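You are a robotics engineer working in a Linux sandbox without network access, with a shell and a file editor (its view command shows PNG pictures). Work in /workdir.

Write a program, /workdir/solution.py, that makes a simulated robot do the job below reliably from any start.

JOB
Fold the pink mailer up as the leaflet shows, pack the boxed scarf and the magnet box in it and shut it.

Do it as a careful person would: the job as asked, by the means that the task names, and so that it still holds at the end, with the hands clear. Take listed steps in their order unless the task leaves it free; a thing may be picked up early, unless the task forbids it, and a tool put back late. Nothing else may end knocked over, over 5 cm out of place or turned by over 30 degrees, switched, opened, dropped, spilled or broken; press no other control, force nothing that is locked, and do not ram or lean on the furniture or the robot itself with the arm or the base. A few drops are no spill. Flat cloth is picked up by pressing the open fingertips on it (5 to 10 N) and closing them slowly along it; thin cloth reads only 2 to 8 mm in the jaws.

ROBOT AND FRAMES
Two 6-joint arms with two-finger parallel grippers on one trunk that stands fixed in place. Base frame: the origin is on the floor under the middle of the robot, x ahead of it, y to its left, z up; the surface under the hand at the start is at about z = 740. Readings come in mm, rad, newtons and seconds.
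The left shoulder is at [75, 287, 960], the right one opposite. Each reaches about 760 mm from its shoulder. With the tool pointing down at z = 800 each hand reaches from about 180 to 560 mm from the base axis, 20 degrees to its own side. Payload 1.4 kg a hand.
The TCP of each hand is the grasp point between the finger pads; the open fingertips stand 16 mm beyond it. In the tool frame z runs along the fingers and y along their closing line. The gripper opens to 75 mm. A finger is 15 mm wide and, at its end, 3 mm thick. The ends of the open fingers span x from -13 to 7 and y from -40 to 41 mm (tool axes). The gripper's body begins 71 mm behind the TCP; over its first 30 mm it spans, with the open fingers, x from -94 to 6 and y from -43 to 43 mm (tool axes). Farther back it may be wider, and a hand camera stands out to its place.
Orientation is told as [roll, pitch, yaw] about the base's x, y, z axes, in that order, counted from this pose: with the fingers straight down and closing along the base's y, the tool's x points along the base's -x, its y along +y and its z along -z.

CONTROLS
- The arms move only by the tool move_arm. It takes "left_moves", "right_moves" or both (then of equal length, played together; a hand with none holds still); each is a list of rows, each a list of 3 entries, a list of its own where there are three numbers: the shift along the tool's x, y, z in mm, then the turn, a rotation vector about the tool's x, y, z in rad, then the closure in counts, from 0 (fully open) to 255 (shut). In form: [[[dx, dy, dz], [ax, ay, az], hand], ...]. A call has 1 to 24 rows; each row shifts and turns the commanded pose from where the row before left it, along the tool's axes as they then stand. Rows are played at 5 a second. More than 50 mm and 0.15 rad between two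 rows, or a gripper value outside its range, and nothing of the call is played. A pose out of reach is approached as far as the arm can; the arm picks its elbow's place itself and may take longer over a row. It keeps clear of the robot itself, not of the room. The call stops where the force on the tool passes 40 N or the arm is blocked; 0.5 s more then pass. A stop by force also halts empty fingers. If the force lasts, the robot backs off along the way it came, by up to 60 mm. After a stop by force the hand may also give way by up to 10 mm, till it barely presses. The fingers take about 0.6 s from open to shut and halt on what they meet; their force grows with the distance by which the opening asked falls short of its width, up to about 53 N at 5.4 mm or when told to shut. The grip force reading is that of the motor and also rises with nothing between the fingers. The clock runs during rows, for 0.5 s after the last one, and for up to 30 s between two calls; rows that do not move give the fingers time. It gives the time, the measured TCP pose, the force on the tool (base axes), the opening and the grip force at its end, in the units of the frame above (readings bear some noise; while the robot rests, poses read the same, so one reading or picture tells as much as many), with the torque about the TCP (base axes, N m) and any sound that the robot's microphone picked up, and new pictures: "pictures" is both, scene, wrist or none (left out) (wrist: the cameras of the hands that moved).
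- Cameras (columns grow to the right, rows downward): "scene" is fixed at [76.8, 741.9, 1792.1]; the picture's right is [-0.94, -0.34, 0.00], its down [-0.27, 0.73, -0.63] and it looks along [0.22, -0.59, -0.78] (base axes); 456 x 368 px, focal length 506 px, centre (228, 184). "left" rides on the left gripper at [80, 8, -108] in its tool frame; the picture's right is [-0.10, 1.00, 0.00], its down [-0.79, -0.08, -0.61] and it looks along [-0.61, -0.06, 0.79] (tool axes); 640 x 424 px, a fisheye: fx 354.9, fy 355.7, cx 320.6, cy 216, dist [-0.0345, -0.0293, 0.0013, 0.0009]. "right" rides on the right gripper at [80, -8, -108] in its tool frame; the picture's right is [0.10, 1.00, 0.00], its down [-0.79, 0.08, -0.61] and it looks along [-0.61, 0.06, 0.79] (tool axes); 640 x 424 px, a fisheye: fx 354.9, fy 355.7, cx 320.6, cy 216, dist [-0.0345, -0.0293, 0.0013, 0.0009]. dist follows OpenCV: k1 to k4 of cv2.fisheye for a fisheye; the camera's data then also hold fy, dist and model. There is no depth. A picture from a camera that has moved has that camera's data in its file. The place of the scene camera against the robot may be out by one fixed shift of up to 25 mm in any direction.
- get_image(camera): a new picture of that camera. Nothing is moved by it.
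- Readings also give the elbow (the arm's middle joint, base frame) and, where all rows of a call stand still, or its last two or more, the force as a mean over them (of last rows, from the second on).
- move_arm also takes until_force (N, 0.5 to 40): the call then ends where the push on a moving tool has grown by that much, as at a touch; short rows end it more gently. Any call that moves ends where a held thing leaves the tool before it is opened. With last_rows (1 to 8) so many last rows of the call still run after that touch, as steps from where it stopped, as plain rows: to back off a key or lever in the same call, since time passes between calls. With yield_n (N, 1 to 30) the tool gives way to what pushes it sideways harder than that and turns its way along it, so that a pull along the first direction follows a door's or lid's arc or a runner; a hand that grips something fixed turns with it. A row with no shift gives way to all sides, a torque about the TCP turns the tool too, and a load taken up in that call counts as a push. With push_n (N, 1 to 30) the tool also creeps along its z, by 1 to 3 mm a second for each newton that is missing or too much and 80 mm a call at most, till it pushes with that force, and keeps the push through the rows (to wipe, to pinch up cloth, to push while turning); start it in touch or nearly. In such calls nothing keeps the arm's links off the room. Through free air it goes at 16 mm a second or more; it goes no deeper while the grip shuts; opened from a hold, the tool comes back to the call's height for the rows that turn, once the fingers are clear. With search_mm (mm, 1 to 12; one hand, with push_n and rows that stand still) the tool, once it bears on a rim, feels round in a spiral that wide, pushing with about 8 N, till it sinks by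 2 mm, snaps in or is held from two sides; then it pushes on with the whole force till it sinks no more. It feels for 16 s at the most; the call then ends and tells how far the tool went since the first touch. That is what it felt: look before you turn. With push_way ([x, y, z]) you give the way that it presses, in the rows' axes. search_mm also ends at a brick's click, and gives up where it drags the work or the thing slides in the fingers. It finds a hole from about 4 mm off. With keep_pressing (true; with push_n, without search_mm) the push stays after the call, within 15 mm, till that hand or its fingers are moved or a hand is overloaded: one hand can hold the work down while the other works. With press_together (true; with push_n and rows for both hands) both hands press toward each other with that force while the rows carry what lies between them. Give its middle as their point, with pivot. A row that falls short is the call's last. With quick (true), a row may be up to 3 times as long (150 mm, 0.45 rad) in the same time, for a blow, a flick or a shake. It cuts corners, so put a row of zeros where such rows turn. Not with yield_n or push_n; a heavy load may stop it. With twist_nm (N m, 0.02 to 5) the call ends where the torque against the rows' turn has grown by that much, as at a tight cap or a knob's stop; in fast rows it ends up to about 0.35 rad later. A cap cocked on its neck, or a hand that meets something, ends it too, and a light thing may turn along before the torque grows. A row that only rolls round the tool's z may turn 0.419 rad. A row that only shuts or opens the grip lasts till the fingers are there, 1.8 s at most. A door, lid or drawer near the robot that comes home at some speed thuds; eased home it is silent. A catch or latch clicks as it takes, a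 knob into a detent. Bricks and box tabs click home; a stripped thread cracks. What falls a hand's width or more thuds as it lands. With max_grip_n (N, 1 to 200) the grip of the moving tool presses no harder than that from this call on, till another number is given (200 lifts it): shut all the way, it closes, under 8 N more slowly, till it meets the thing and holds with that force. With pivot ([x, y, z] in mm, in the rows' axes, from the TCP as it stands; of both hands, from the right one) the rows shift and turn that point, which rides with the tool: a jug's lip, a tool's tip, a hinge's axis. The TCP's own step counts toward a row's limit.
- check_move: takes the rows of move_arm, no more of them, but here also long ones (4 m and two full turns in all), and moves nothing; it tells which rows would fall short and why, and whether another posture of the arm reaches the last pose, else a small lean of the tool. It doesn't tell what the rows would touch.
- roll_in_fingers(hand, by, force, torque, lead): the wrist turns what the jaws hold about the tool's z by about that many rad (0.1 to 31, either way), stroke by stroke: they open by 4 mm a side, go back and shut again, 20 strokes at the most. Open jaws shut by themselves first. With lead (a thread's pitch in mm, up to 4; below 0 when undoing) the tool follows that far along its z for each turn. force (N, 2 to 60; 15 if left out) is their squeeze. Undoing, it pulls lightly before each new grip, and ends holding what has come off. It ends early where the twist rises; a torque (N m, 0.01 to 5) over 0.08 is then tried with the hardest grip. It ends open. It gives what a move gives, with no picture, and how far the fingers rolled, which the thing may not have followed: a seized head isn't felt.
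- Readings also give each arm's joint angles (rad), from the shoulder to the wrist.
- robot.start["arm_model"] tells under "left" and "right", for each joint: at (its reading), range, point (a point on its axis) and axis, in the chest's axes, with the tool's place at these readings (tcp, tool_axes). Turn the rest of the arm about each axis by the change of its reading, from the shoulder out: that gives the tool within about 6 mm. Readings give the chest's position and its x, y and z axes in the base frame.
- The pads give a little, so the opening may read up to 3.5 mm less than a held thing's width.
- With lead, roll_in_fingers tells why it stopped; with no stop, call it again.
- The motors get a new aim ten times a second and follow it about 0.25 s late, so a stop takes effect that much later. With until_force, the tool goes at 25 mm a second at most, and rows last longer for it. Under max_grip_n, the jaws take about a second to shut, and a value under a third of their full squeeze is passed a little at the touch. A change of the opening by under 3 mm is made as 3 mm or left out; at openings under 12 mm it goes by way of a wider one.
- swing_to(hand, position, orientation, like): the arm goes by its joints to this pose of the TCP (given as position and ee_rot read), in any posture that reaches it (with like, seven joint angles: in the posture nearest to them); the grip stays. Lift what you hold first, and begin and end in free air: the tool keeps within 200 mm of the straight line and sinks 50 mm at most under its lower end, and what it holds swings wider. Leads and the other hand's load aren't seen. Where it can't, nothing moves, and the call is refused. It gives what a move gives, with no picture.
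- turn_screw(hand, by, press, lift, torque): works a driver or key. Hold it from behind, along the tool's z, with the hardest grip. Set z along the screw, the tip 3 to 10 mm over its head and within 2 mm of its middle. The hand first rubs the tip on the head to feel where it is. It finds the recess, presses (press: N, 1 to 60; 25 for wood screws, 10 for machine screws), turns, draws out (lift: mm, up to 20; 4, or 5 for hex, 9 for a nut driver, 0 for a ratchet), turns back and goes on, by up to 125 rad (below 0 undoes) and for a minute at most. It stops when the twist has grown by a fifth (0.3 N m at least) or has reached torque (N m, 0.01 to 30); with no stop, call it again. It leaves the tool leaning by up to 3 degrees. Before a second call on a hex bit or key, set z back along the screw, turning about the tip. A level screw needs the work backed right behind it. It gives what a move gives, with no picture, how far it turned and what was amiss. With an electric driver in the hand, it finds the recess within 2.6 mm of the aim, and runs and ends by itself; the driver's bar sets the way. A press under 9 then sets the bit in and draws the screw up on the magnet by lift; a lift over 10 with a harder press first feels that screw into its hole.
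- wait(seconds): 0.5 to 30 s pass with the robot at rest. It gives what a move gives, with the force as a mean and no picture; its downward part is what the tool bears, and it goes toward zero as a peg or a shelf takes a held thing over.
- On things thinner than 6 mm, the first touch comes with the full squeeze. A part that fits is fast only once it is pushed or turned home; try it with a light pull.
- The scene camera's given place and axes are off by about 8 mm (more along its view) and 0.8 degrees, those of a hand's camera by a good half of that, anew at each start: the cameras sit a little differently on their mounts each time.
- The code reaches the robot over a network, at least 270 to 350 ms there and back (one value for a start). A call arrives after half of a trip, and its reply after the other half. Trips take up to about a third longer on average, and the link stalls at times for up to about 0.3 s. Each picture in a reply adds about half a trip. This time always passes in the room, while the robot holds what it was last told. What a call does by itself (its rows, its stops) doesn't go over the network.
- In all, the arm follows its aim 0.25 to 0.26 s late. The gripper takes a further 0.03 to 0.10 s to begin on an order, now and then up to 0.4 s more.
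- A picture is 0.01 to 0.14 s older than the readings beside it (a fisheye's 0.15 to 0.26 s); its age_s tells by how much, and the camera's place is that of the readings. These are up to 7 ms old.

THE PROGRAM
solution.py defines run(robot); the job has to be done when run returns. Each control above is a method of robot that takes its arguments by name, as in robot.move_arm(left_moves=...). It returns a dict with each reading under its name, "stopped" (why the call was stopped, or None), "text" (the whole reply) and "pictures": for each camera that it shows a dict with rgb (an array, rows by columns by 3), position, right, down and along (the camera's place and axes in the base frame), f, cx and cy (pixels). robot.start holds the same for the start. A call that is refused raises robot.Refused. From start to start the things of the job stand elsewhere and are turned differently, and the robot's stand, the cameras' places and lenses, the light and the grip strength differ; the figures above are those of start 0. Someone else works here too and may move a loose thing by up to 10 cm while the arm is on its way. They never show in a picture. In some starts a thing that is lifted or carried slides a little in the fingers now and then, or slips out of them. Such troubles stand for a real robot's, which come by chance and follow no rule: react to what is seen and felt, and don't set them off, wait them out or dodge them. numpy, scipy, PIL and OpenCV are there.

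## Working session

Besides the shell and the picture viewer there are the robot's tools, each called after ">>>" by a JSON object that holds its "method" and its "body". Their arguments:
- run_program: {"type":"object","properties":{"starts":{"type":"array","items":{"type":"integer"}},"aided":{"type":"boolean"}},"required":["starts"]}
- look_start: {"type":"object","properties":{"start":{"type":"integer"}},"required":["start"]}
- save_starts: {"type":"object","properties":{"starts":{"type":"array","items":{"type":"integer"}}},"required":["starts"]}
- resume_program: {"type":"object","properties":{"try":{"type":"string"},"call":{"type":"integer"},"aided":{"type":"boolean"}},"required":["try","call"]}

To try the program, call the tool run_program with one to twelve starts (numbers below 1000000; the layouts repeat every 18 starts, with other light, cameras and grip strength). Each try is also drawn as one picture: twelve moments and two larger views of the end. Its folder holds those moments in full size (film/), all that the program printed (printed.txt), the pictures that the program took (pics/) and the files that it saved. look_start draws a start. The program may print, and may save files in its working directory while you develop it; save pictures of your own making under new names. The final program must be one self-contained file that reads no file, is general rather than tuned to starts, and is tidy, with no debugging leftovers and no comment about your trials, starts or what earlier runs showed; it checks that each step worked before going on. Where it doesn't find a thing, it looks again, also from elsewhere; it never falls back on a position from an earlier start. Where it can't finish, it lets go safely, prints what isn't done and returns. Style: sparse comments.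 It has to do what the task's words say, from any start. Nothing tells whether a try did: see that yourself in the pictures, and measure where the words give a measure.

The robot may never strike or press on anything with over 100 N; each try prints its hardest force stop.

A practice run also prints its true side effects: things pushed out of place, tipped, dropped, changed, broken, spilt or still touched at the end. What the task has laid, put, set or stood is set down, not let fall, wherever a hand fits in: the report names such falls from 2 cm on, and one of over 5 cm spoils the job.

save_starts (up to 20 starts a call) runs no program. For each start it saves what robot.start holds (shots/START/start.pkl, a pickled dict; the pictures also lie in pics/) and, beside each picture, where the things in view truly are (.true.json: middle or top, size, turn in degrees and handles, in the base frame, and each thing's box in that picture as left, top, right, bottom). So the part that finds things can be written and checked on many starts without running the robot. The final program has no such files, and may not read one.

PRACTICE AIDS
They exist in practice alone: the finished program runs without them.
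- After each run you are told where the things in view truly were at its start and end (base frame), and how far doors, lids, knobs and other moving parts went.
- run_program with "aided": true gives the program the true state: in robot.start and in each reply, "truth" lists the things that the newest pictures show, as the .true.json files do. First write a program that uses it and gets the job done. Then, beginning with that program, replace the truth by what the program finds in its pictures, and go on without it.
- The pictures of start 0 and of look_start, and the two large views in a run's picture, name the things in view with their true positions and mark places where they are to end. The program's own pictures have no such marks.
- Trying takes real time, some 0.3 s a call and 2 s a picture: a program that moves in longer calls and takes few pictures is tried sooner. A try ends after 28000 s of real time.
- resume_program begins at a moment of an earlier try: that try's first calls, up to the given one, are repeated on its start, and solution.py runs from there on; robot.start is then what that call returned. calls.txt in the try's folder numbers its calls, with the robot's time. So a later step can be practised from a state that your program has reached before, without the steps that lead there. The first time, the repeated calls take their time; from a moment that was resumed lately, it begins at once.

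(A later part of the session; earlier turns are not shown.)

```bash
cd /workdir && cat dev/rig.py dev/model.py
```

```text
TIP = vec(3, 0, 14.5)
UP = vec(0, 0, 1)
MIRROR = np.diag([1.0, -1.0, 1.0, 1.0])


class Trouble(Exception):
    pass


def cs(deg):
    return math.cos(math.radians(deg)), math.sin(math.radians(deg))


def tool(point, z, x, at=TIP):
    z = unit(z)
    x = unit(x - z * (z @ x))
    R = np.c_[x, np.cross(z, x), z]
    return frame(R, np.asarray(point, float) - R @ at)


def pose(point, ahead, inward, camera, at=TIP):
    """The tool with its point `at` here, the fingers tipped ahead and inward, the camera on this bearing."""
    z = vec(math.tan(math.radians(ahead)), -math.tan(math.radians(inward)), -1)
    return tool(point, z, vec(*cs(camera), 0), at)


def shifted(T, by):
    return frame(T[:3, :3], T[:3, 3] + by)


def between(A, B, step, turn=0.12):
    w, d = rv(A[:3, :3].T @ B[:3, :3]), B[:3, 3] - A[:3, 3]
    n = max(1, math.ceil(np.linalg.norm(d) / step), math.ceil(np.linalg.norm(w) / turn))
    return [frame(A[:3, :3] @ rm(w * k / n), A[:3, 3] + d * k / n) for k in range(1, n + 1)]


def closure(opening):
    return int(round(255 * (1 - min(max(opening, 0), 75) / 75)))


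class Arm:
    """Poses are in the mailer's frame, mirrored for the right arm so that +y is the arm's own side."""

    def __init__(self, rig, name):
        self.rig, self.name, self.s = rig, name, SIDE[name]
        self.offset = np.zeros(6)
        self.sag = np.zeros(6)
        self.lens = None
        self.seen = False
        self.aim = self.read()
        self.grip = closure(self.opening)

    @property
    def opening(self):
        return self.rig.last[self.name + '_opening']

    @property
    def other(self):
        return self.rig.right if self.s > 0 else self.rig.left

    def angle(self, name):
        return self.rig.angles[name if name in PANELS else part(name, self.s)]

    def own(self, T):
        return T if self.s > 0 else MIRROR @ T @ MIRROR

    def read(self):
        last = self.rig.last
        return frame(Rot.from_euler('xyz', last[self.name + '_ee_rot']).as_matrix() @ R0, last[self.name + '_position'])

    def q(self):
        return joints(self.name, self.read())[0]

    def in_base(self):
        return links(self.name, self.q() + self.offset)[-1]

    def pose(self):
        return self.own(inv(self.rig.mailer) @ self.in_base())

    def tip(self, at=TIP):
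        return apply(self.pose(), at)

    def solve(self, T):
        return joints(self.name, self.rig.mailer @ self.own(T))[0] - self.offset

    def slack(self, T):
        U = self.rig.mailer @ self.own(T)
        return min(joints(self.name, U)[1], joints(self.name, links(self.name, self.solve(T))[-1])[1])

    def within_reach(self, T):
        """T itself, or T leaned a little about the fingertip where a joint would pass its limit."""
        tip = apply(T, TIP)

        def lean(w):
            return frame(rm(w), tip - rm(w) @ tip) @ T
        for _ in range(14):
            slack = self.slack(T)
            if slack > 0.015:
                return T
            T = lean(0.018 * unit([self.slack(lean(w)) - slack + 1e-9 for w in np.eye(3) * .004]))
        raise Trouble(f'the {self.name} arm does not reach {tip.round()}')

    def route(self, poses, step):
        out, A = [], self.aim
        for T in map(self.within_reach, poses):
            q = np.clip(self.solve(T) + self.sag, LIMITS[:, 0] + .01, LIMITS[:, 1] - .01)
            B = links(self.name, q)[-1]
            leg = between(A, B, step)
            if min(joints(self.name, U)[1] for U in leg) < 0:
                q0, leg = joints(self.name, A)[0], [A]
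                for t in np.linspace(0, 1, 2 + int(abs(q - q0).max() / .08))[1:]:
                    leg += between(leg[-1], links(self.name, q0 + t * (q - q0))[-1], step)
                leg = leg[1:]
            out.append(leg)
            A = B
        return out

    def go(self, *poses, **how):
        return self.rig.go({self: poses}, **how)

    def settle(self, T, tries=2, near=1.2, **how):
        """Come to rest at T, making up for sag and friction."""
        T = self.within_reach(T)
        self.go(T, still=2, **how)
        for _ in range(tries):
            if np.linalg.norm(self.tip() - apply(T, TIP)) < near:
                break
            self.sag = np.clip(self.sag + 0.9 * (self.solve(T) - self.q()), -.06, .06)
            self.go(T, still=2)

    def set_grip(self, opening, rows=2, **how):
        self.grip = closure(opening)
        return self.rig.play({self: [(self.aim, self.grip)] * rows}, **how)

    def press(self, force, by=(0, 0, 0), rows=6, **how):
        """Push on what lies below with this force while sliding by so much."""
        return self.rig.press({self: self.rig.mailer[:3, :3] @ (vec(1, self.s, 1) * by)}, force, rows, **how)

    def level(self, by):
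        """Pressing lets the robot's own aim creep down; take its height from the readings again."""
        self.aim = shifted(self.aim, UP * (self.read()[2, 3] + by - self.aim[2, 3]))

    def rise(self, by):
        self.sag = np.zeros(6)
        path = between(self.aim, shifted(self.aim, UP * by), 12)
        self.rig.play({self: [(T, self.grip) for T in path + path[-1:]]})
        self.level(1)


class Rig:
    def __init__(self, robot):
        self.robot, self.last = robot, robot.start
        self.mailer = np.eye(4)
        self.angles = dict.fromkeys(CREASES, 0.0)
        self.left, self.right = Arm(self, 'left'), Arm(self, 'right')
        self.arms = (self.left, self.right)
        self.heard = ''

    def go(self, targets, step=30, opening=None, still=0, **how):
        """Take each arm through its poses; opening is one number or one for each pose."""
        legs = {arm: arm.route(poses, step) for arm, poses in targets.items()}
        paths = {}
        for arm, route in legs.items():
            grips = [arm.grip] * len(route) if opening is None else \
                [closure(o) for o in np.broadcast_to(opening, len(route))]
            paths[arm], before = [], arm.grip
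            for leg, grip in zip(route, grips):
                paths[arm] += [(T, round(before + (grip - before) * (k + 1) / len(leg))) for k, T in enumerate(leg)]
                before = grip
        n = max(map(len, paths.values())) + still
        return self.play({arm: p + p[-1:] * (n - len(p)) for arm, p in paths.items()}, **how)

    def press(self, shifts, force, rows, **how):
        way = sum(arm.in_base()[:3, :3].T @ -UP for arm in shifts) / len(shifts)
        paths = {arm: [(shifted(arm.aim, by * (k + 1) / rows), arm.grip) for k in range(rows)] for arm, by in shifts.items()}
        return self.play(paths, push_n=force, push_way=unit(way).tolist(), **how)

    def play(self, paths, **how):
        """Send the rows; False if the robot cut them short."""
        n = len(next(iter(paths.values())))
        for first in range(0, n, 24):
            rows = {}
            for arm, path in paths.items():
                rows[arm.name + '_moves'] = moves = []
                for T, grip in path[first:first + 24]:
                    d = inv(arm.aim) @ T
                    moves.append([d[:3, 3].tolist(), rv(d[:3, :3]).tolist(), int(grip)])
                    arm.aim, arm.grip = T, grip
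            self.last = self.robot.move_arm(**rows, pictures='none', **how)
            text = self.last['text']
            self.heard += ' '.join(line for line in text.split('\n') if 'sound' in line)
            short = bool(self.last['stopped']) or 'out of reach' in text or 'would meet' in text
            for arm in paths:
                if short:
                    arm.aim = arm.read()
                elif 'push_n' in how:
                    arm.level(-how['push_n'] / 3)
            if short:
                return False
        return True

    def fuse(self, arm, hand, drift):
        """Share what a picture told of the hand's place between the mailer's place and the arm's offsets."""
        M, q = self.mailer, arm.q()
        loose = np.radians(vec(.3, .5, .5, .9, .9, .9) if arm.seen else vec(2, 2, 2, 3, 3, 3))

        def place(x):
            return M @ frame(rz(x[2]), [x[0], x[1], 0])

        def misfit(x):
            offset = joints(arm.name, place(x) @ hand)[0] - q
            return np.r_[(offset - arm.offset) / loose, offset / .08, x / (drift * vec(1, 1, .35))]

        self.mailer = place(least_squares(misfit, np.zeros(3), diff_step=None).x)
        arm.offset = joints(arm.name, self.mailer @ hand)[0] - q
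        arm.seen = True


# The mailer's die line in its own frame: origin under the middle of the floor panel, x toward the lid.
CARD = 2.7
TABLE = 740.0
WALL_X, WALL_Y, WALL_H, TOP_W, INNER_H = 54.0, 88.0, 61.3, 7.0, 58.4
EAR_Y, WING_Y, LID_L, TUCK_L = 85.3, 77.5, 104.4, 54.3


def die_line():
    """name: (parent, point on the crease, crease axis, outline); a third number 1 starts a cut edge."""
    notch = [(-114.3 + 10.5 * math.sin(a), -10.5 * math.cos(a), 1) for a in np.linspace(0, math.pi, 7)]
    corner = [(259, 71.6, 1), (266.5, 67.3, 1), (272, 61, 1), (274, 55, 1)]
    panels = {
        'floor': (None, (0, 0), (1, 0), [(-54, -88, 0), (54, -88, 0), (54, 88, 0), (-54, 88, 0)]),
        'front': ('floor', (-54, 0), (0, 1),
                  [(-54, -85.3, 0), (-54, 85.3, 0), (-114.3, 85.3, 1)] + notch[::-1] + [(-114.3, -85.3, 0)]),
        'back': ('floor', (54, 0), (0, -1), [(54, -85.3, 0), (115.3, -85.3, 0), (115.3, 85.3, 0), (54, 85.3, 0)]),
        'lid': ('back', (115.3, 0), (0, -1), [(115.3, -77.5, 0), (219.7, -77.5, 0), (219.7, 77.5, 0), (115.3, 77.5, 0)]),
        'tuck': ('lid', (219.7, 0), (0, -1),
                 [(219.7, -72.3, 1)] + [(x, -y, c) for x, y, c in corner] + corner[::-1] + [(219.7, 72.3, 0)])}
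    half = {
        'fear': ('front', 85.3, [(-57, 85.3, 1), (-57, 130.5, 1), (-61, 134.5, 1), (-96.5, 134.5, 1), (-110.8, 110, 1),
                                 (-112.5, 85.3, 0)]),
        'bear': ('back', 85.3, [(57, 85.3, 1), (57, 130.5, 1), (61, 134.5, 1), (97.2, 134.5, 1), (111.3, 110, 1),
                                (112.8, 85.3, 0)]),
        'outer': ('floor', 88, [(-55.3, 88, 1), (-55.3, 149.3, 0), (55.3, 149.3, 1), (55.3, 88, 0)]),
        'top': ('outer', 149.3, [(-51.4, 149.3, 1), (-51.1, 156.3, 0), (51.1, 156.3, 1), (51.4, 149.3, 0)]),
        'inner': ('top', 156.3, [(-51.1, 156.3, 1), (-48.3, 214.7, 1), (-39, 214.7, 0), (-17, 214.7, 1), (17, 214.7, 0),
                                 (39, 214.7, 1), (48.3, 214.7, 1), (51.1, 156.3, 0)]),
        'wing': ('lid', 77.5, [(117.3, 77.5, 0), (119.7, 88.3, 1), (125.2, 98.6, 1), (136, 110.5, 1), (149.4, 121, 1),
                               (161.8, 128.7, 1), (194.5, 128.7, 1), (212.6, 77.5, 0)])}
    for s in (1, -1):
        for name, (parent, y, outline) in half.items():
            panels[part(name, s)] = (part(parent, s) if parent in half else parent, (0, s * y), (s, 0),
                                     [(a, s * b, c) for a, b, c in outline])
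    return panels


def part(name, s):
    return name + ('L' if s > 0 else 'R')


PANELS = die_line()
CREASES = [n for n in PANELS if n != 'floor']


def fold(angles):
    """Each panel's move from the flat blank to these crease angles (degrees)."""
    out = {'floor': np.eye(4)}
    for name in CREASES:
        parent, at, axis, _ = PANELS[name]
        R, p = rm(vec(*axis, 0) * math.radians(angles.get(name, 0))), vec(*at, CARD / 2)
        out[name] = out[parent] @ frame(R, p - R @ p)
    return out
```

```bash
cd /workdir && cat dev/dev.py dev/x7.py dev/sim.py dev/try.py dev/rep.py dev/film.py dev/clear.py dev/off.py
```

```text
# ---- development only: truth, logs, resume, replica
import pickle, sys, glob, traceback, os
np.set_printoptions(precision=1, suppress=True, linewidth=170)
TN = {'front wall': 'front', 'back wall': 'back', 'lid': 'lid', 'tuck flap': 'tuck'}
for _a, _b in (('left', 'L'), ('right', 'R')):
    TN.update({_a + ' ' + k: v + _b for k, v in (('front ear', 'fear'), ('back ear', 'bear'), ('outer wall', 'outer'), ('wall top', 'top'), ('inner wall', 'inner'), ('lid wing', 'wing'))})
IDS = {(385, 270): 0, (508, 365): 1, (441, 331): 2, (455, 356): 3, (388, 288): 4, (502, 302): 5, (438, 378): 6, (431, 229): 7, (367, 272): 8, (460, 415): 9, (496, 217): 10, (449, 257): 11, (518, 343): 12, (505, 341): 13, (527, 293): 14, (498, 335): 15, (524, 275): 16, (457, 341): 17}
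def start_id(robot):
    for t in robot.start.get('truth', []):
        if t['name'] == 'boxed scarf': return IDS.get((int(t['centre'][0]), int(t['centre'][1])))
def brief(a): return ' '.join(f'{k}{v:.0f}' for k, v in a.items() if abs(v) > 1.5)
def overlay(view, camera, angles, k=2):
    im = cv2.resize(view.rgb[..., ::-1], None, fx=k, fy=k, interpolation=cv2.INTER_CUBIC); S = Sight(view)
    i, local, _, _, pink = S.outline(camera, angles); at = S.place(camera, angles, i, local)[2]
    for p, c in zip((at + .5) * k - .5, pink): cv2.circle(im, (int(p[0] * 16), int(p[1] * 16)), 20, (255, 0, 0) if c else (0, 120, 255), -1, cv2.LINE_AA, 4)
    return im
class Tap:
    def __init__(s, robot): s.r = robot; s.start = robot.start; s.n = 0; s.Refused = robot.Refused; s.truth = {}; s.things = {}; s.eat(robot.start)
    def eat(s, r):
        if 'sim' in r: s.truth = dict(r['sim']['ang']); s.sim = r['sim']
        for t in r.get('truth', []):
            if 'now' in t: s.truth[TN[t['name'][12:]]] = t['now']
            else: s.things[t['name']] = t
    def __getattr__(s, name):
        f = getattr(s.r, name)
        if not callable(f): return f
        def call(**kw):
            r = f(**kw); s.n += 1; s.eat(r)
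            for l in r['text'].split('\n'):
                if l and not l.startswith(('clock', 'left_', 'right_', 'chest', 'left joints', 'right joints', 'stops so far')) and name != 'get_image': print('   !', s.n, l[:200])
            return r
        return call
class Dev(Job):
    AIDED = True
    def __init__(s, robot):
        s.replica = 'sim' in robot.start
        super().__init__(Tap(robot)); s.shots = []; s.states = []; s.id = start_id(robot); s.done = None; s.rng = np.random.default_rng(1)
        if not s.replica and robot.start['clock'] > 0:
            for f in sorted(glob.glob('/workdir/runs/*/states.pkl'))[::-1]:
                hit = [z for z in pickle.load(open(f, 'rb')) if abs(z['clock'] - robot.start['clock']) < .11 and np.allclose(z['pos'], robot.start['left_position'] + robot.start['right_position'], atol=.6)]
                if hit: s.restore(hit[-1]); print('resumed', f, s.done); break
            else: raise SystemExit('no state')
    def state(s, name):
        return dict(done=name, n=s.robot.n, id=s.id, truth=dict(s.robot.truth), things=s.robot.things, clock=s.last['clock'], pos=s.last['left_position'] + s.last['right_position'],
                    rig=pickle.dumps({k: v for k, v in s.__dict__.items() if k in s.KEEP}), arms=pickle.dumps([{k: v for k, v in a.__dict__.items() if k != 'rig'} for a in s.arms]))
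    KEEP = ('mailer', 'angles', 'heard', 'home', 'items')
    def restore(s, z):
        s.__dict__.update(pickle.loads(z['rig'])); s.done, s.robot.n, s.id = z['done'], z['n'], z['id']; s.robot.truth = {**z['truth'], **s.robot.truth}; s.robot.things = {**z['things'], **s.robot.things}
        for a, d in zip(s.arms, pickle.loads(z['arms'])): a.__dict__.update(d)
    def mark(s, name):
        s.last = s.robot.wait(seconds=.5); z = s.state(name); print(f'=== {name} call {s.robot.n} t {s.last["clock"]:.0f}', brief(s.robot.truth))
        if s.replica:
            z['sim'] = s.robot.r.dump(); print('   hits', ' '.join(f'{k}={v:.1f}' for k, v in s.robot.r.hits.items())); s.robot.r.hits.clear(); z['frame'] = len(s.robot.r.film or []); print('   frame', z['frame'])
        s.states.append(z)
    def save(s):
        if not s.replica: pickle.dump(s.states, open('states.pkl', 'wb')); pickle.dump(s.shots, open('shots.pkl', 'wb'))
    def true_mailer(s):
        if s.replica: M = s.robot.sim['M']; return frame(rz(math.degrees(math.atan2(M[1, 0], M[0, 0]))), [*M[:2, 3], 740])
        t = s.robot.things['pink mailer']; return frame(rz(t['yaw'] + 90), [*t['centre'][:2], 740])
    def where(s):
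        if s.replica: M = s.robot.sim['M']; return f'M {M[:2,3].round()} {math.degrees(math.atan2(M[1,0],M[0,0])):.0f} tilt {math.degrees(math.acos(min(1,M[2,2]))):.0f}'
        t = s.robot.things.get('pink mailer'); return f"M {t['centre'][:2]} {t['yaw']+90:.0f} tilt {t['tilt']}" if t else ''
    def note(s, arm, text='', pic=True):
        if pic and not s.replica:
            r = s.robot.get_image(camera=arm.name); s.shots.append(dict(n=s.robot.n, arm=arm.name, pic=r['pictures'][arm.name], camera=inv(s.mailer) @ arm.in_base() @ arm.lens, lens=arm.lens, truth=dict(s.robot.truth), note=text, things=dict(s.robot.things)))
        print(f' {s.robot.n} {arm.name[0]} {text} tip', arm.tip(), 'o', arm.opening, 'F', s.last[arm.name + '_contact_force'], brief(s.robot.truth), s.where())
    def survey(s):
        if not s.AIDED: return super().survey()
        s.mailer = s.true_mailer(); s.home = s.mailer.copy()
        if s.replica:
            s.go({a: [pose((-30, 110, 110), 10, 15, 180)] for a in s.arms}, still=1)
            for a in s.arms: s.look(a)
        else: s.calibrate()
    def look(s, arm, *a, **kw):
        before = arm.tip()
        if s.replica:
            s.last = s.robot.wait(seconds=.5); sim = s.robot.sim; s.angles.update(sim['ang'])
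            U = inv(s.true_mailer()) @ sim['hand'][arm.name] @ frame(rm(s.rng.normal(size=3) * .003), s.rng.normal(size=3) * .5); s.fuse(arm, U, kw.get('drift', 3)); r = None
        else:
            pic = s.robot.get_image(camera=arm.name)['pictures'][arm.name]; z = dict(n=s.robot.n, arm=arm.name, pic=pic, camera=inv(s.mailer) @ arm.in_base() @ arm.lens, lens=arm.lens, truth=dict(s.robot.truth), prior=dict(s.angles), args=(a, kw), things=dict(s.robot.things))
            s.shots.append(z)
            if s.AIDED:
                s.angles.update(s.robot.truth); A = vec(*s.angles.values()); loose = 5 if arm.seen else 15
                r = Sight(View(pic)).fit(z['camera'], A, loose, np.full(16, .5), (30, 20, 12, 8, 5, 3, 3) if arm.seen else (50, 40, 30, 20, 12, 8, 5, 3, 3))
                if r['hits'].sum() > 25: s.fuse(arm, r['camera'] @ inv(arm.lens), kw.get('drift', 3))
            else: r = s.see(arm, View(pic), *a, **kw)
            z['fit'] = r
        print(f' {s.robot.n} {arm.name[0]} look', f"{r['hits'].sum():.0f}/{r['shown'].sum():.0f}" if r else '', 'tip', arm.tip(), 'moved', arm.tip() - before, brief(s.robot.truth), s.where())
        return r
def harness(robot, body, cls=Dev):
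    keep = sys.stdout; sys.stdout = open('out.txt', 'w', buffering=1); job = None
    try: job = cls(robot); body(job)
    except BaseException: traceback.print_exc(file=sys.stdout, limit=-4); print(traceback.format_exc()[-300:], file=keep)
    finally:
        if job: job.save()
        sys.stdout.close(); sys.stdout = keep

def s_survey(j): j.survey(); j.square(True)
def s_back(j): j.back_wall()
def s_square(j): j.park(*j.arms); j.square()
def s_front(j): j.front_wall()
def s_fover(j): j.front_over()
def s_ears1(j):
    w = j.worker(); j.unhold(w.other); j.hold_floor(w.other); j.sweep_ear(w, -1); j.sweep_ear(w, 1); j.park(w)
def s_ears2(j):
    w = j.worker().other; j.unhold(w); j.hold_floor(w.other); j.sweep_ear(w, -1); j.sweep_ear(w, 1); j.park(w)
def s_side1(j):
    w = j.worker().other; j.roll_side(w); j.park(w)
def s_side2(j):
    w = j.worker(); j.unhold(w); j.hold_floor(w.other); j.roll_side(w); j.park(w); j.unhold(w.other)
STEPS = [s_survey, s_back, s_square, s_front, s_fover, s_ears1, s_ears2, s_side1, s_side2]
def body(j, until=None):
    names = [f.__name__ for f in STEPS]
    for f in STEPS[names.index(j.done) + 1 if j.done else 0:]:
        f(j); j.mark(f.__name__)
        if f.__name__ == until: break
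def run(robot): harness(robot, body)
# my own rough replica of the cell, for designing motions
import mujoco, copy, pickle
from scipy.spatial import ConvexHull
exec(''.join(open('/workdir/dev/'+f+'.py').read() for f in ('kin','cam','model')))
KP=vec(300,300,300,28,18,12); DEAD=np.radians([.08,.25,.2,.55,.55,.5])
NAMES={'front':'front wall','back':'back wall','lid':'lid','tuck':'tuck flap'}
for a,b in (('left','L'),('right','R')): NAMES.update({v+b:a+' '+k for k,v in (('front ear','fear'),('back ear','bear'),('outer wall','outer'),('wall top','top'),('inner wall','inner'),('lid wing','wing'))})
LEN={'front':170,'back':170,'lid':155,'tuck':144,'fear':55,'bear':55,'outer':110,'top':103,'inner':102,'wing':95}
def S(v,k=1e-3): return ' '.join('%.6g'%(x*k) for x in np.ravel(v))
def finger_hulls(s):
    sec=[(14.5,-3,7.5,1.6),(12.5,-6,9,2.4),(-15,-36,9,6),(-36,-60,9,13),(-50,-96,9,21),(-57,-96,9,22)]
    out=[]
    for grp in (sec[:3],sec[2:4],sec[3:]):
        out.append([(x,s*y,z) for z,a,b,t in grp for x in (a,b) for y in (0,t)])
    return out
def build(M,items,mu):
    asset='';n=[0]
    def mesh(P,**kw):
        nonlocal asset; n[0]+=1; asset+=f'<mesh name="m{n[0]}" vertex="{S(P)}"/>'
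        return f'<geom type="mesh" mesh="m{n[0]}" '+' '.join(f'{k}="{v}"' for k,v in kw.items())+'/>'
    def panel(name):
        par,at,axis,ol=PANELS[name]; ol=np.array(ol,float)[:,:2]
        heavy=2 if name in('floor','lid','back') else 20 if 'ear' in name else 8
        x=f'<body name="{name}" gravcomp="{1-1/heavy}"'+(f' pos="{S(M[:3,3])}" euler="0 0 {math.atan2(M[1,0],M[0,0])}"><freejoint/>' if par is None else '>')
        if par: x+=f'<joint name="{name}" pos="{S([*at,CARD/2])}" axis="{axis[0]} {axis[1]} 0" armature="1e-4" damping="8e-3" range="-2 3.08"/>'
        x+=mesh([(*p,z) for p in ol for z in (0,CARD)],name=name,density=190*heavy,contype=1,conaffinity=15,rgba='1 .6 .7 1')
        return x+''.join(panel(k) for k in CREASES if PANELS[k][0]==name)+'</body>'
    def arm(h):
        s=SIDE[h]; ct=2 if s>0 else 4; ca=15-ct
        J=lambda i,ax:f'<joint name="{h}{i}" axis="{ax}" frictionloss="{KP[i]*DEAD[i]}" damping="{KP[i]*.06}" armature="{.05 if i<3 else .01}" solimpfriction="0.99 0.999 0.001" solreffriction="0.004 1"/>'
        G=lambda t,nm:f'<geom name="{h}_{nm}" {t} contype="{ct}" conaffinity="{ca}" density="400" rgba=".3 .3 .3 1"/>'
        cap=lambda a,b,r,nm:G(f'type="capsule" fromto="{S([*a,*b])}" size="{r/1e3}"',nm)
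        box=lambda a,b,nm:G(f'type="box" pos="{S((vec(*a)+b)/2)}" size="{S((vec(*b)-a)/2)}"',nm)
        B=lambda p,e='':f'<body pos="{S(p)}" gravcomp="1" {e}>'
        x=B([60,300*s,960])+J(0,'0 0 1')+'<inertial pos="0 0 0" mass=".5" diaginertia=".001 .001 .001"/>'
        x+=B([20,0,0])+J(1,'0 1 0')+cap([0,0,30],[0,0,264],32,'upper')
        x+=B([0,0,264])+J(2,'0 1 0')+cap([0,0,0],[245,0,60],30,'fore')
        x+=B([245,0,60])+J(3,'0 1 0')+cap([0,0,0],[0,0,35],30,'w1')+cap([0,0,45],[74,0,45],28,'w2')
        x+=B([74,0,0])+J(4,'0 0 1')+J(5,'1 0 0')+'<inertial pos="0 0 0" mass=".2" diaginertia=".0002 .0002 .0002"/>'
        x+=B(ry(90)@[44,0,166.3],f'euler="0 {math.pi/2} 0" name="{h}"')
        x+=G(f'type="cylinder" fromto="{S([-44,0,-87,-44,0,-198])}" size=".029"','motor')+box([-93,-45,-87],[6,45,-62],'rail')
        x+=cap([-20,0,-120],[70,8*s,-120],4,'stalk')+box([63,8*s-18,-132],[96,8*s+18,-102],'cam')
        for k in (1,-1):
            x+=f'<body gravcomp="1"><joint name="{h}f{k}" type="slide" axis="0 {k} 0" range="0 .0375" damping="60" armature=".5"/>'
            for i,H in enumerate(finger_hulls(k)): x+=mesh(H,name=f'{h}_fing{k}_{i}',contype=ct,conaffinity=ca,friction=f'{mu[0]} .003 .0001',condim=4,density=500,rgba='.2 .2 .2 1')
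            for i,(a,b) in enumerate([(-2,13),(6.5,13),(-9,5),(7.5,5),(-18,-5),(7.5,-5),(-30,-20),(7.5,-20),(-1,-5)]): x+=f'<geom name="{h}_fing{k}_0p{i}" type="sphere" size=".001" pos="{S([a,k*.8,b])}" contype="{ct}" conaffinity="1" friction="{mu[0]} .003 .0001" density="1"/>'
            x+='</body>'
        return x+'</body>'*6
    w=f'<geom name="table" type="box" pos="{S([M[0,3]-140+400,0,720])}" size=".4 .8 .02" contype="8" conaffinity="7" rgba=".6 .75 .6 1"/>'
    w+='<geom name="slab" type="box" pos=".0575 0 .8625" size=".1175 .43 .0275" contype="8" conaffinity="7" rgba=".2 .2 .2 1"/>'
    w+=f'<geom name="leaflet" type="box" pos="{S([M[0,3]+310+80,M[1,3],740+120])}" euler="0 .55 0" size=".003 .21 .135" contype="8" conaffinity="7" rgba=".9 .9 .8 1"/>'
    w+=panel('floor')+arm('left')+arm('right')
    for nm,(p,yaw,size,col) in items.items():
        w+=f'<body name="{nm}" pos="{S([*p,740+size[2]/2])}" euler="0 0 {math.radians(yaw)}"><freejoint/><geom name="{nm}" type="box" size="{S(size,5e-4)}" mass=".04" contype="1" conaffinity="15" rgba="{col} 1"/></body>'
    act=''.join(f'<position joint="{h}{i}" kp="{KP[i]}"/>' for h in SIDE for i in range(6))+''.join(f'<position joint="{h}f1" kp="40000" forcerange="-106 106"/>' for h in SIDE)
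    eq=''.join(f'<joint joint1="{h}f1" joint2="{h}f-1" solref=".003 1"/>' for h in SIDE)
    eq+=''.join(f'<joint name="k{n}" joint1="{n}" polycoef="{math.pi/2} 0 0 0 0" active="false" solref=".01 1"/>' for n in CREASES if n[:-1] in('outer','top','inner'))
    ex=''.join(f'<exclude body1="outer{k}" body2="inner{k}"/>' for k in 'LR')
    return mujoco.MjModel.from_xml_string(f'<mujoco><compiler angle="radian"/><option timestep=".001" integrator="implicitfast" cone="elliptic" impratio="10"><flag multiccd="enable"/></option><default><geom friction="{mu[1]} .002 .0001" solref=".004 1" solimp=".99 .999 .001"/></default><asset>{asset}</asset><worldbody>{w}</worldbody><actuator>{act}</actuator><equality>{eq}</equality><contact>{ex}</contact></mujoco>')
def q2m(h,q): s=SIDE[h]; return vec(-s*q[0],q[1],q[2]-math.pi/2,q[3],s*(q[4]-math.pi/2),-s*q[5])
def m2q(h,m): s=SIDE[h]; return vec(-s*m[0],m[1],m[2]+math.pi/2,m[3],s*m[4]+math.pi/2,-s*m[5])
def jacob(h,q):
    T=links(h,q)[-1]; J=np.zeros((6,6))
    for i in range(6):
        U=links(h,q+np.eye(6)[i]*1e-5)[-1]; J[:3,i]=(U[:3,3]-T[:3,3])/1e-2; D=U[:3,:3]@T[:3,:3].T; J[3:,i]=vec(D[2,1],D[0,2],D[1,0])/1e-5
    return J
class Sim:
    class Refused(Exception): pass
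    rev=30
    def __init__(s,at=(431,20),seed=0,mp=.5,mu=(1.2,.45),off=1.5,yaw=0):
        s.args=dict(at=at,seed=seed,mp=mp,mu=mu,off=off,yaw=yaw)
        s.rng=r=np.random.default_rng(seed); M=frame(rz(yaw),[*at,740]); at=vec(*at)
        s.items={'boxed scarf':(at+[r.uniform(25,80),r.uniform(325,370)],r.uniform(-118,-60),(120,54,18),'.5 .6 .9'),'magnet box':(at+[r.uniform(27,70),-320],r.uniform(-110,-70),(72,46,16),'.9 .85 .7')}
        s.m=m=build(M,s.items,mu); s.d=d=mujoco.MjData(m)
        s.adr={h:m.joint(h+'0').qposadr[0] for h in SIDE}
        s.cj=[m.joint(n).id for n in CREASES]; s.ca=m.jnt_qposadr[s.cj]
        s.Mp=mp*1e-3*np.array([LEN[n.rstrip('LR')] for n in CREASES])
        s.z=z=dict(mx=np.zeros(16),rest=np.zeros(16),off={h:np.radians(r.normal(size=6)*off) for h in SIDE},cmd={},g={h:0 for h in SIDE},keep={},lim={h:200 for h in SIDE})
        for h,p in (('left',[262,75,1008]),('right',[285,-174,1007])):
            z['cmd'][h]=frame(R0,p); a=s.adr[h]; d.qpos[a:a+6]=q2m(h,joints(h,z['cmd'][h])[0]+z['off'][h]); d.qpos[a+6:a+8]=.0375; s.aim(h,z['cmd'][h],0)
        s.hits={}; s.film=[]; s.sound=[]; s.tick(); s.start=s.reply(); s.calls=0
    def dump(s): return pickle.dumps((s.args,s.d.qpos.copy(),s.d.ctrl.copy(),s.d.eq_active.copy(),s.d.time,s.z))
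    @staticmethod
    def load(b):
        a,qp,ct,eq,t,z=pickle.loads(b); s=Sim(**a); s.d.qpos[:]=qp; s.d.ctrl[:]=ct; s.d.eq_active[:]=eq; s.d.time=t; s.z=z; s.d.qvel[:]=0; s.tick(); s.start=s.reply(); return s
    def aim(s,h,T,g):
        q,sl=joints(h,T); i=0 if h=='left' else 1
        s.d.ctrl[6*i:6*i+6]=q2m(h,np.clip(q,LIMITS[:,0],LIMITS[:,1])+s.z['off'][h])
        now=s.d.qpos[s.adr[h]+6]; want=.0375*(1-g/255)-(.003 if g>=255 else 0); c=s.d.ctrl[12+i]
        s.d.ctrl[12+i]=max(np.clip(want,c-.00125,c+.00125) if s.d.time else want,now-s.z['lim'][h]*2/40000-.00005); return sl
    def q(s,h): a=s.adr[h]; return m2q(h,s.d.qpos[a:a+6])
    def read(s,h): return links(h,s.q(h)-s.z['off'][h])[-1]
    def force(s,h):
        i=0 if h=='left' else 1; tau=KP*(s.q(h)-m2q(h,s.d.ctrl[6*i:6*i+6])); return np.linalg.solve(jacob(h,s.q(h)).T,tau)
    def touch(s,h):
        b=s.m.body(h).id; mujoco.mj_rnePostConstraint(s.m,s.d); return s.d.cfrc_ext[b:b+3,3:].sum(0)
    def angles(s): return dict(zip(CREASES,np.degrees(s.d.qpos[s.ca])))
    def body(s,n): b=s.d.body(n); return frame(b.xmat.reshape(3,3).copy(),b.xpos*1e3)
    def tick(s):
        z=s.z; th=np.degrees(s.d.qpos[s.ca]); r=z['rest']; Y=np.maximum(13+.62*abs(r),np.minimum(z['mx'],28)); e=th-r
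        out=np.sign(e)*np.maximum(abs(e)-np.where(e*r>=0,Y,np.minimum(Y,s.rev)),0); r=z['rest']=r+.55*out
        z['mx']=np.maximum(z['mx'],13+.62*abs(r)); k=s.Mp*np.tanh(z['mx']/14)*(1+(z['mx']-13)*.003)/np.radians(z['mx'])
        s.m.jnt_stiffness[s.cj]=k; s.m.qpos_spring[s.ca]=np.radians(z['rest'])
        mujoco.mj_step(s.m,s.d,20)
        A=dict(zip(CREASES,th))
        for k in 'LR':
            if A['outer'+k]>80 and A['top'+k]+A['inner'+k]>165 and not s.d.eq_active[s.m.eq('kouter'+k).id]:
                p=apply(fold(A)['inner'+k],[0,217*(1 if k=='L' else -1),1.35])
                if abs(p[1])>79.5 and p[2]<3.5:
                    for n in ('outer','top','inner'): s.d.eq_active[s.m.eq('k'+n+k).id]=1
                    s.sound.append('a click')
        if round(s.d.time*50)%3==0:
            f=np.zeros(6)
            for i,c in enumerate(s.d.contact):
                a,b=sorted((s.m.geom(c.geom1).name,s.m.geom(c.geom2).name),key=lambda n:n[:4] not in('left','righ'))
                if a[:4] in('left','righ'):
                    mujoco.mj_contactForce(s.m,s.d,i,f); a=a.replace('fing1','finger').replace('fing-1','finger').split('p')[0] if 'fing' in a else a
                    if f[0]>.05: s.hits[a[0]+a[a.index('_'):]+':'+b]=max(s.hits.get(a[0]+a[a.index('_'):]+':'+b,0),f[0])
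    def reply(s,stopped=None,text=''):
        r=dict(clock=s.d.time,stopped=stopped,text=text+''.join('\nsound: '+x for x in s.sound),pictures={}); s.sound=[]
        for h in SIDE:
            T=s.read(h); F=s.force(h); i=0 if h=='left' else 1
            r.update({h+'_position':T[:3,3].round(1).tolist(),h+'_ee_rot':Rot.from_matrix(T[:3,:3]@R0).as_euler('xyz').round(3).tolist(),h+'_contact_force':F[:3].round(1).tolist(),h+'_wrist_torque':F[3:].round(2).tolist(),
                h+'_opening':round(max(0,s.d.qpos[s.adr[h]+6]*2e3),1),h+'_grip_force':abs(s.d.actuator_force[12+i])/2})
        r['sim']=dict(M=s.body('floor'),ang=s.angles(),hand={h:s.body(h) for h in SIDE},items={n:s.body(n) for n in s.items})
        return r
    def get_image(s,camera): s.wait(.5); return s.reply()
    def hold(s):
        for h,(n,way) in s.z['keep'].items():
            s.z['cmd'][h][:3,3]+=way*np.clip(1.5*(n+2+s.touch(h)@way),-16,16)*.02; s.aim(h,s.z['cmd'][h],s.z['g'][h])
    def wait(s,seconds):
        for i in range(int(min(seconds,2)*50)): s.hold(); s.tick()
        return s.reply()
    def move_arm(s,left_moves=None,right_moves=None,pictures='none',push_n=None,push_way=(0,0,1),keep_pressing=False,max_grip_n=None,until_force=None):
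        rows={h:r for h,r in (('left',left_moves),('right',right_moves)) if r}; z=s.z; text=''; s.calls+=1
        N=len(next(iter(rows.values()))); assert 1<=N<=24
        for h in rows:
            z['keep'].pop(h,None); assert len(rows[h])==N
            if max_grip_n: z['lim'][h]=max_grip_n
            for d,w,g in rows[h]: assert np.linalg.norm(d)<=50 and np.linalg.norm(w)<=.15 and 0<=g<=255,(d,w,g)
        way={h:z['cmd'][h][:3,:3]@unit(push_way) for h in rows}; f0={h:s.force(h)[:3] for h in rows}
        for i in range(N+3):
            sub=10 if i<N else 8
            if i<N and until_force: sub=max(10,int(max(np.linalg.norm(r[i][0]) for r in rows.values())*2))
            if i<N and any(abs(r[i][2]-z['g'][h])>60 and not np.any(r[i][:2]) for h,r in rows.items()): sub=35
            for k in range(sub):
                for h,r in rows.items():
                    if i<N:
                        if k==0: z['g'][h]=r[i][2]
                        R=rm(vec(*r[i][1])/sub); d=rm(-vec(*r[i][1])*k/sub)@r[i][0]/sub; z['cmd'][h]=z['cmd'][h]@frame(R,d)
                    if push_n: z['cmd'][h][:3,3]+=way[h]*np.clip(1.5*(push_n+2+s.touch(h)@way[h]),-16,16)*.02
                    if s.aim(h,z['cmd'][h],z['g'][h])<0 and not text: text=f'{h} hand out of reach row {i+1}'
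                s.hold(); s.tick()
                if k%5==4:
                    for h in rows:
                        F=s.touch(h)
                        if np.linalg.norm(F)>40 or (until_force and np.linalg.norm(F)>until_force):
                            for g in rows: z['cmd'][g]=s.read(g); s.aim(g,z['cmd'][g],z['g'][g])
                            s.wait(.5); return s.reply('force',f'stopped in row {i+1} ({h}) by force')
            if s.film is not None and i<N: s.film.append((s.d.qpos.copy(),s.calls))
        for h in rows:
            if keep_pressing: z['keep'][h]=(push_n,way[h])
            if text: z['cmd'][h]=s.read(h)
        return s.reply(None,text)
    def shapes(s):
        if not hasattr(s,'_sh'):
            s._sh=[]; m=s.m
                t,sz=m.geom_type[g],m.geom_size[g]
                if m.geom(g).name in('table',) or t==2: continue
                if t==7: i=m.geom_dataid[g]; V=m.mesh_vert[m.mesh_vertadr[i]:][:m.mesh_vertnum[i]].astype(float)
                elif t==6: V=np.array([(a,b,c) for a in(1,-1) for b in(1,-1) for c in(1,-1)])*sz
                else: V=np.array([(sz[0]*math.cos(a),sz[0]*math.sin(a),c*sz[1]) for a in np.arange(10)*.628 for c in(1,-1)])
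                H=ConvexHull(V); s._sh.append((g,V,H.simplices,H.equations[:,:3]))
        return s._sh
    def draw(s,az,el,qpos=None,size=330,span=420,at=(0,0,70),skip=('slab','leaflet')):
        d=mujoco.MjData(s.m); d.qpos[:]=s.d.qpos if qpos is None else qpos; mujoco.mj_kinematics(s.m,d)
        c=vec(*s.args['at'],740)+at; R=(rz(az)@ry(el)).T; zb=np.full((size,size),1e9,'float32'); im=np.full((size,size,3),235,'uint8'); ids=np.zeros((size,size),'uint8')
        for g,V,F,Nn in s.shapes():
            if s.m.geom(g).name in skip or s.m.geom_type[g]==2: continue
            X=d.geom_xmat[g].reshape(3,3); P=((V@X.T+d.geom_xpos[g])*1e3-c)@R.T; n=Nn@X.T@R.T; px=size/2-P[:,1:]*size/span
            col=s.m.geom_rgba[g,2::-1]*255
            if s.m.geom(g).name[:4]=='left': col=col+[90,40,10]
            if s.m.geom(g).name[:4]=='righ': col=col+[10,80,40]
            for f,nn in zip(F,n):
                if nn[0]>-1e-3: continue
                lo=np.clip(px[f].min(0).astype(int),0,size); hi=np.clip(px[f].max(0).astype(int)+2,0,size)
                if (hi<=lo).any(): continue
                mk=np.zeros((hi[1]-lo[1],hi[0]-lo[0]),'uint8'); cv2.fillConvexPoly(mk,((px[f]-lo)*16).astype('int32'),1,8,4)
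                v,u=np.mgrid[lo[1]:hi[1],lo[0]:hi[0]]; Z=P[f[0],0]+((u-px[f[0],0])*nn[1]+(v-px[f[0],1])*nn[2])*span/size/nn[0]; Z=np.clip(Z,P[f,0].min(),P[f,0].max())
                sl=np.s_[lo[1]:hi[1],lo[0]:hi[0]]; k=(mk>0)&(Z<zb[sl]); zb[sl][k]=Z[k]; im[sl][k]=np.clip(col*(.55+.45*abs(nn@unit([-.8,.3,.5]))),0,255); ids[sl][k]=g
        e=(ids!=np.roll(ids,1,0))|(ids!=np.roll(ids,1,1)); im[e]=im[e]//2
        return im
    def sheet(s,frames,views=((0,30),(-90,10)),out='/workdir/tmp/a.png',cols=5,**kw):
        T=[]
        for i in frames:
            im=np.vstack([s.draw(*v,qpos=s.film[i][0],**kw) for v in views]); cv2.putText(im,f'{i} c{s.film[i][1]}',(3,14),0,.5,(0,0,200),1); T.append(im)
        while len(T)%cols and len(T)>cols: T.append(T[0]*0)
        cv2.imwrite(out,np.vstack([np.hstack(T[i:i+cols]) for i in range(0,len(T),cols)]))
# python dev/try.py script from until [tag] [Sim kwargs]: run steps in the replica, from a saved state
import sys
exec(open('/workdir/dev/rep.py').read()); use(sys.argv[1])
frm,until=sys.argv[2:4]; tag=sys.argv[4] if len(sys.argv)>4 else 'a'; kw=eval('dict(%s)'%(sys.argv[5] if len(sys.argv)>5 else ''))
j=fresh(**{'mp':.9,**kw}) if frm=='-' else resumed(pickle.load(open(f'/workdir/tmp/st_{tag}_{frm}.pkl','rb')))
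try: body(j,until)
except Trouble as e: print('TROUBLE',e); traceback.print_exc(limit=-4,file=sys.stdout); print({k:round(v,1) for k,v in j.robot.r.hits.items()})
for z in j.states: pickle.dump(z,open(f'/workdir/tmp/st_{tag}_{z["done"]}.pkl','wb'))
pickle.dump((j.robot.r.dump(),j.robot.r.film),open(f'/workdir/tmp/film_{tag}.pkl','wb')); print('frames',len(j.robot.r.film))
# exec this to run the program's parts in the replica
exec(open('/workdir/dev/sim.py').read())
_N=NAMES
for _f in ('eye','rig','job','dev'): exec(compile(open(f'/workdir/dev/{_f}.py').read(),_f,'exec'))
def use(f): exec(compile(open(f'/workdir/dev/{f}.py').read(),f,'exec'),globals())
def fresh(**kw):
    s=Sim(**kw); return Dev(s)
def resumed(z):
    j=Dev(Sim.load(z['sim'])); j.restore(z); return j
def preset(j,**a):
    s=j.robot.r
    for n,v in a.items():
        k=CREASES.index(n); s.d.qpos[s.ca[k]]=math.radians(v); s.z['rest'][k]=v; s.z['mx'][k]=13+.62*abs(v)
    s.wait(.5)
# python dev/film.py tag frames views [span] [at]
import sys
exec(open('/workdir/dev/sim.py').read())
b,film=pickle.load(open(f'/workdir/tmp/film_{sys.argv[1]}.pkl','rb')); s=Sim.load(b); s.film=film
fr=[min(i,len(film)-1) for i in eval(sys.argv[2])]
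s.sheet(fr,eval(sys.argv[3]),span=float(sys.argv[4]) if len(sys.argv)>4 else 420,at=eval(sys.argv[5]) if len(sys.argv)>5 else (0,0,70),size=280,cols=5)
# clearance queries on the replica's geometry
exec(open('/workdir/dev/sim.py').read()); exec(open('/workdir/dev/rig.py').read())
class Clear:
    def __init__(s,at=(381,0),yaw=0,margin=25):
        s.sim=Sim(at=at,off=0,yaw=yaw); s.m=s.sim.m; s.d=s.sim.d; s.M=frame(rz(yaw),[*at,740]); s.m.geom_margin[:]=0
        s.m.opt.disableflags|=0
        s.names=[s.m.geom(g).name for g in range(s.m.ngeom)]
        for g,n in enumerate(s.names):
            if s.m.geom_type[g]==2: s.m.geom_contype[g]=s.m.geom_conaffinity[g]=0
            elif n[:4] in('left','righ'): s.m.geom_margin[g]=margin/1e3
            elif n in PANELS or n in('table','slab','leaflet'): s.m.geom_conaffinity[g]=6; s.m.geom_contype[g]=0
        s.q0=s.d.qpos.copy(); s.q0[2]=.74; s.margin=margin
        for h in SIDE: s.q0[s.sim.adr[h]:s.sim.adr[h]+6]=q2m(h,vec(-.8,0,1.2,1.4,1.57,0))
    def set(s,angles,hands):
        s.d.qpos[:]=s.q0; s.d.qpos[s.sim.ca]=np.radians([angles.get(n,0) for n in CREASES]); slack={}
        for h,(T,o) in hands.items():
            q,slack[h]=joints(h,s.M@(T if h=='left' else MIRROR@T@MIRROR)); a=s.sim.adr[h]; s.d.qpos[a:a+6]=q2m(h,q); s.d.qpos[a+6:a+8]=o/2e3; s.q=q
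        return slack
    def __call__(s,angles,T,o=0,h='left',skip=(),other=None):
        sl=s.set(angles,{**({('right' if h=='left' else 'left'):other} if other else {}),h:(T,o)})[h]
        mujoco.mj_kinematics(s.m,s.d); mujoco.mj_collision(s.m,s.d); out={}
        for g1,g2,dist in zip(s.d.contact.geom1,s.d.contact.geom2,s.d.contact.dist):
            a,b=s.names[g1],s.names[g2]
            if not a.startswith(h): a,b=b,a
            if not a.startswith(h) or b.startswith(h): continue
            a=a[len(h)+1:]; a='f'+a[-1] if a[:4]=='fing' else a
            if any(a.startswith(x) and b.startswith(y) for x,y in skip): continue
            out[a+':'+b]=min(out.get(a+':'+b,99),dist*1e3)
        return sl,out
    def show(s,*a,n=3,**k):
        sl,o=s(*a,**k); return f'{sl:5.2f} '+' '.join(f'{k}={v:.0f}' for k,v in sorted(o.items(),key=lambda t:t[1])[:n])
    def snap(s,angles,hands): s.set(angles,hands); s.sim.film.append((s.d.qpos.copy(),0))
def wall_axes(end, a):
    c, s = cs(a)
    return vec(end * c, 0, s), vec(-end * s, 0, c)
def on(end,a,E,K,r,dd=14,flip=-1):
    u, n = wall_axes(end, a)
    d = cs(E)[0] * vec(0, 1, 0) + cs(E)[1] * n
    return tool(vec(54 * end, EAR_Y, CARD / 2) + r * u + dd * d, -(d*cs(K)[0] + cs(K)[1] * u), flip*(u*cs(K)[0]-d*cs(K)[1]))
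_C={}
def score(angles,T,o,skip,spots,other=None,touch=()):
    worst=(9,'')
    for at in spots:
        C=_C.get(at) or _C.setdefault(at,Clear(at[:2],*at[2:])); sl,out=C(angles,T,o,skip=skip,other=other)
        worst=min(worst,(sl/.15,f'slack{at}'),*[((v+1.5)*2 if k.split(':')[0] in('f0','f1') and k.split(':')[1] in touch else v/12,k) for k,v in out.items()])
    return worst
def best(angles,make,x0,spots,o=0,skip=(),other=None,touch=(),pull=.002,n=400,seed=0):
    r=np.random.default_rng(seed); x0=vec(*x0); f=lambda x:min(score(angles,make(*x),o,skip,spots,other,touch)[0],1.3)-pull*np.abs(x-x0).sum()
    x,v=x0,f(x0)
    for i in range(n):
        y=x+r.normal(size=len(x))*r.choice([2,6,20])*(r.random(len(x))<.6); w=f(y)
        if w>v: x,v=y,w
    s=score(angles,make(*x),o,skip,spots,other,touch); return x.round().astype(int).tolist(),round(s[0],2),s[1]
SPOTS=[(390,-130),(410,-130),(390,130),(410,130),(400,0)]
# offline: load the program's parts without the replica
for _f in ('kin','cam','model','eye','rig','job','dev'): exec(compile(open(f'/workdir/dev/{_f}.py').read(),_f,'exec'))
def shots(run): return pickle.load(open(f'/workdir/runs/{run}/shots.pkl','rb'))
def grid(ims,cols,out='/workdir/tmp/a.png'):
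    ims=list(ims)
    while len(ims)%cols and len(ims)>cols: ims.append(ims[0]*0)
    cv2.imwrite(out,np.vstack([np.hstack(ims[i:i+cols]) for i in range(0,len(ims),cols)]))
def label(im,t): im=np.ascontiguousarray(im); cv2.putText(im,str(t),(4,16),0,.55,(0,255,255),2); return im
```

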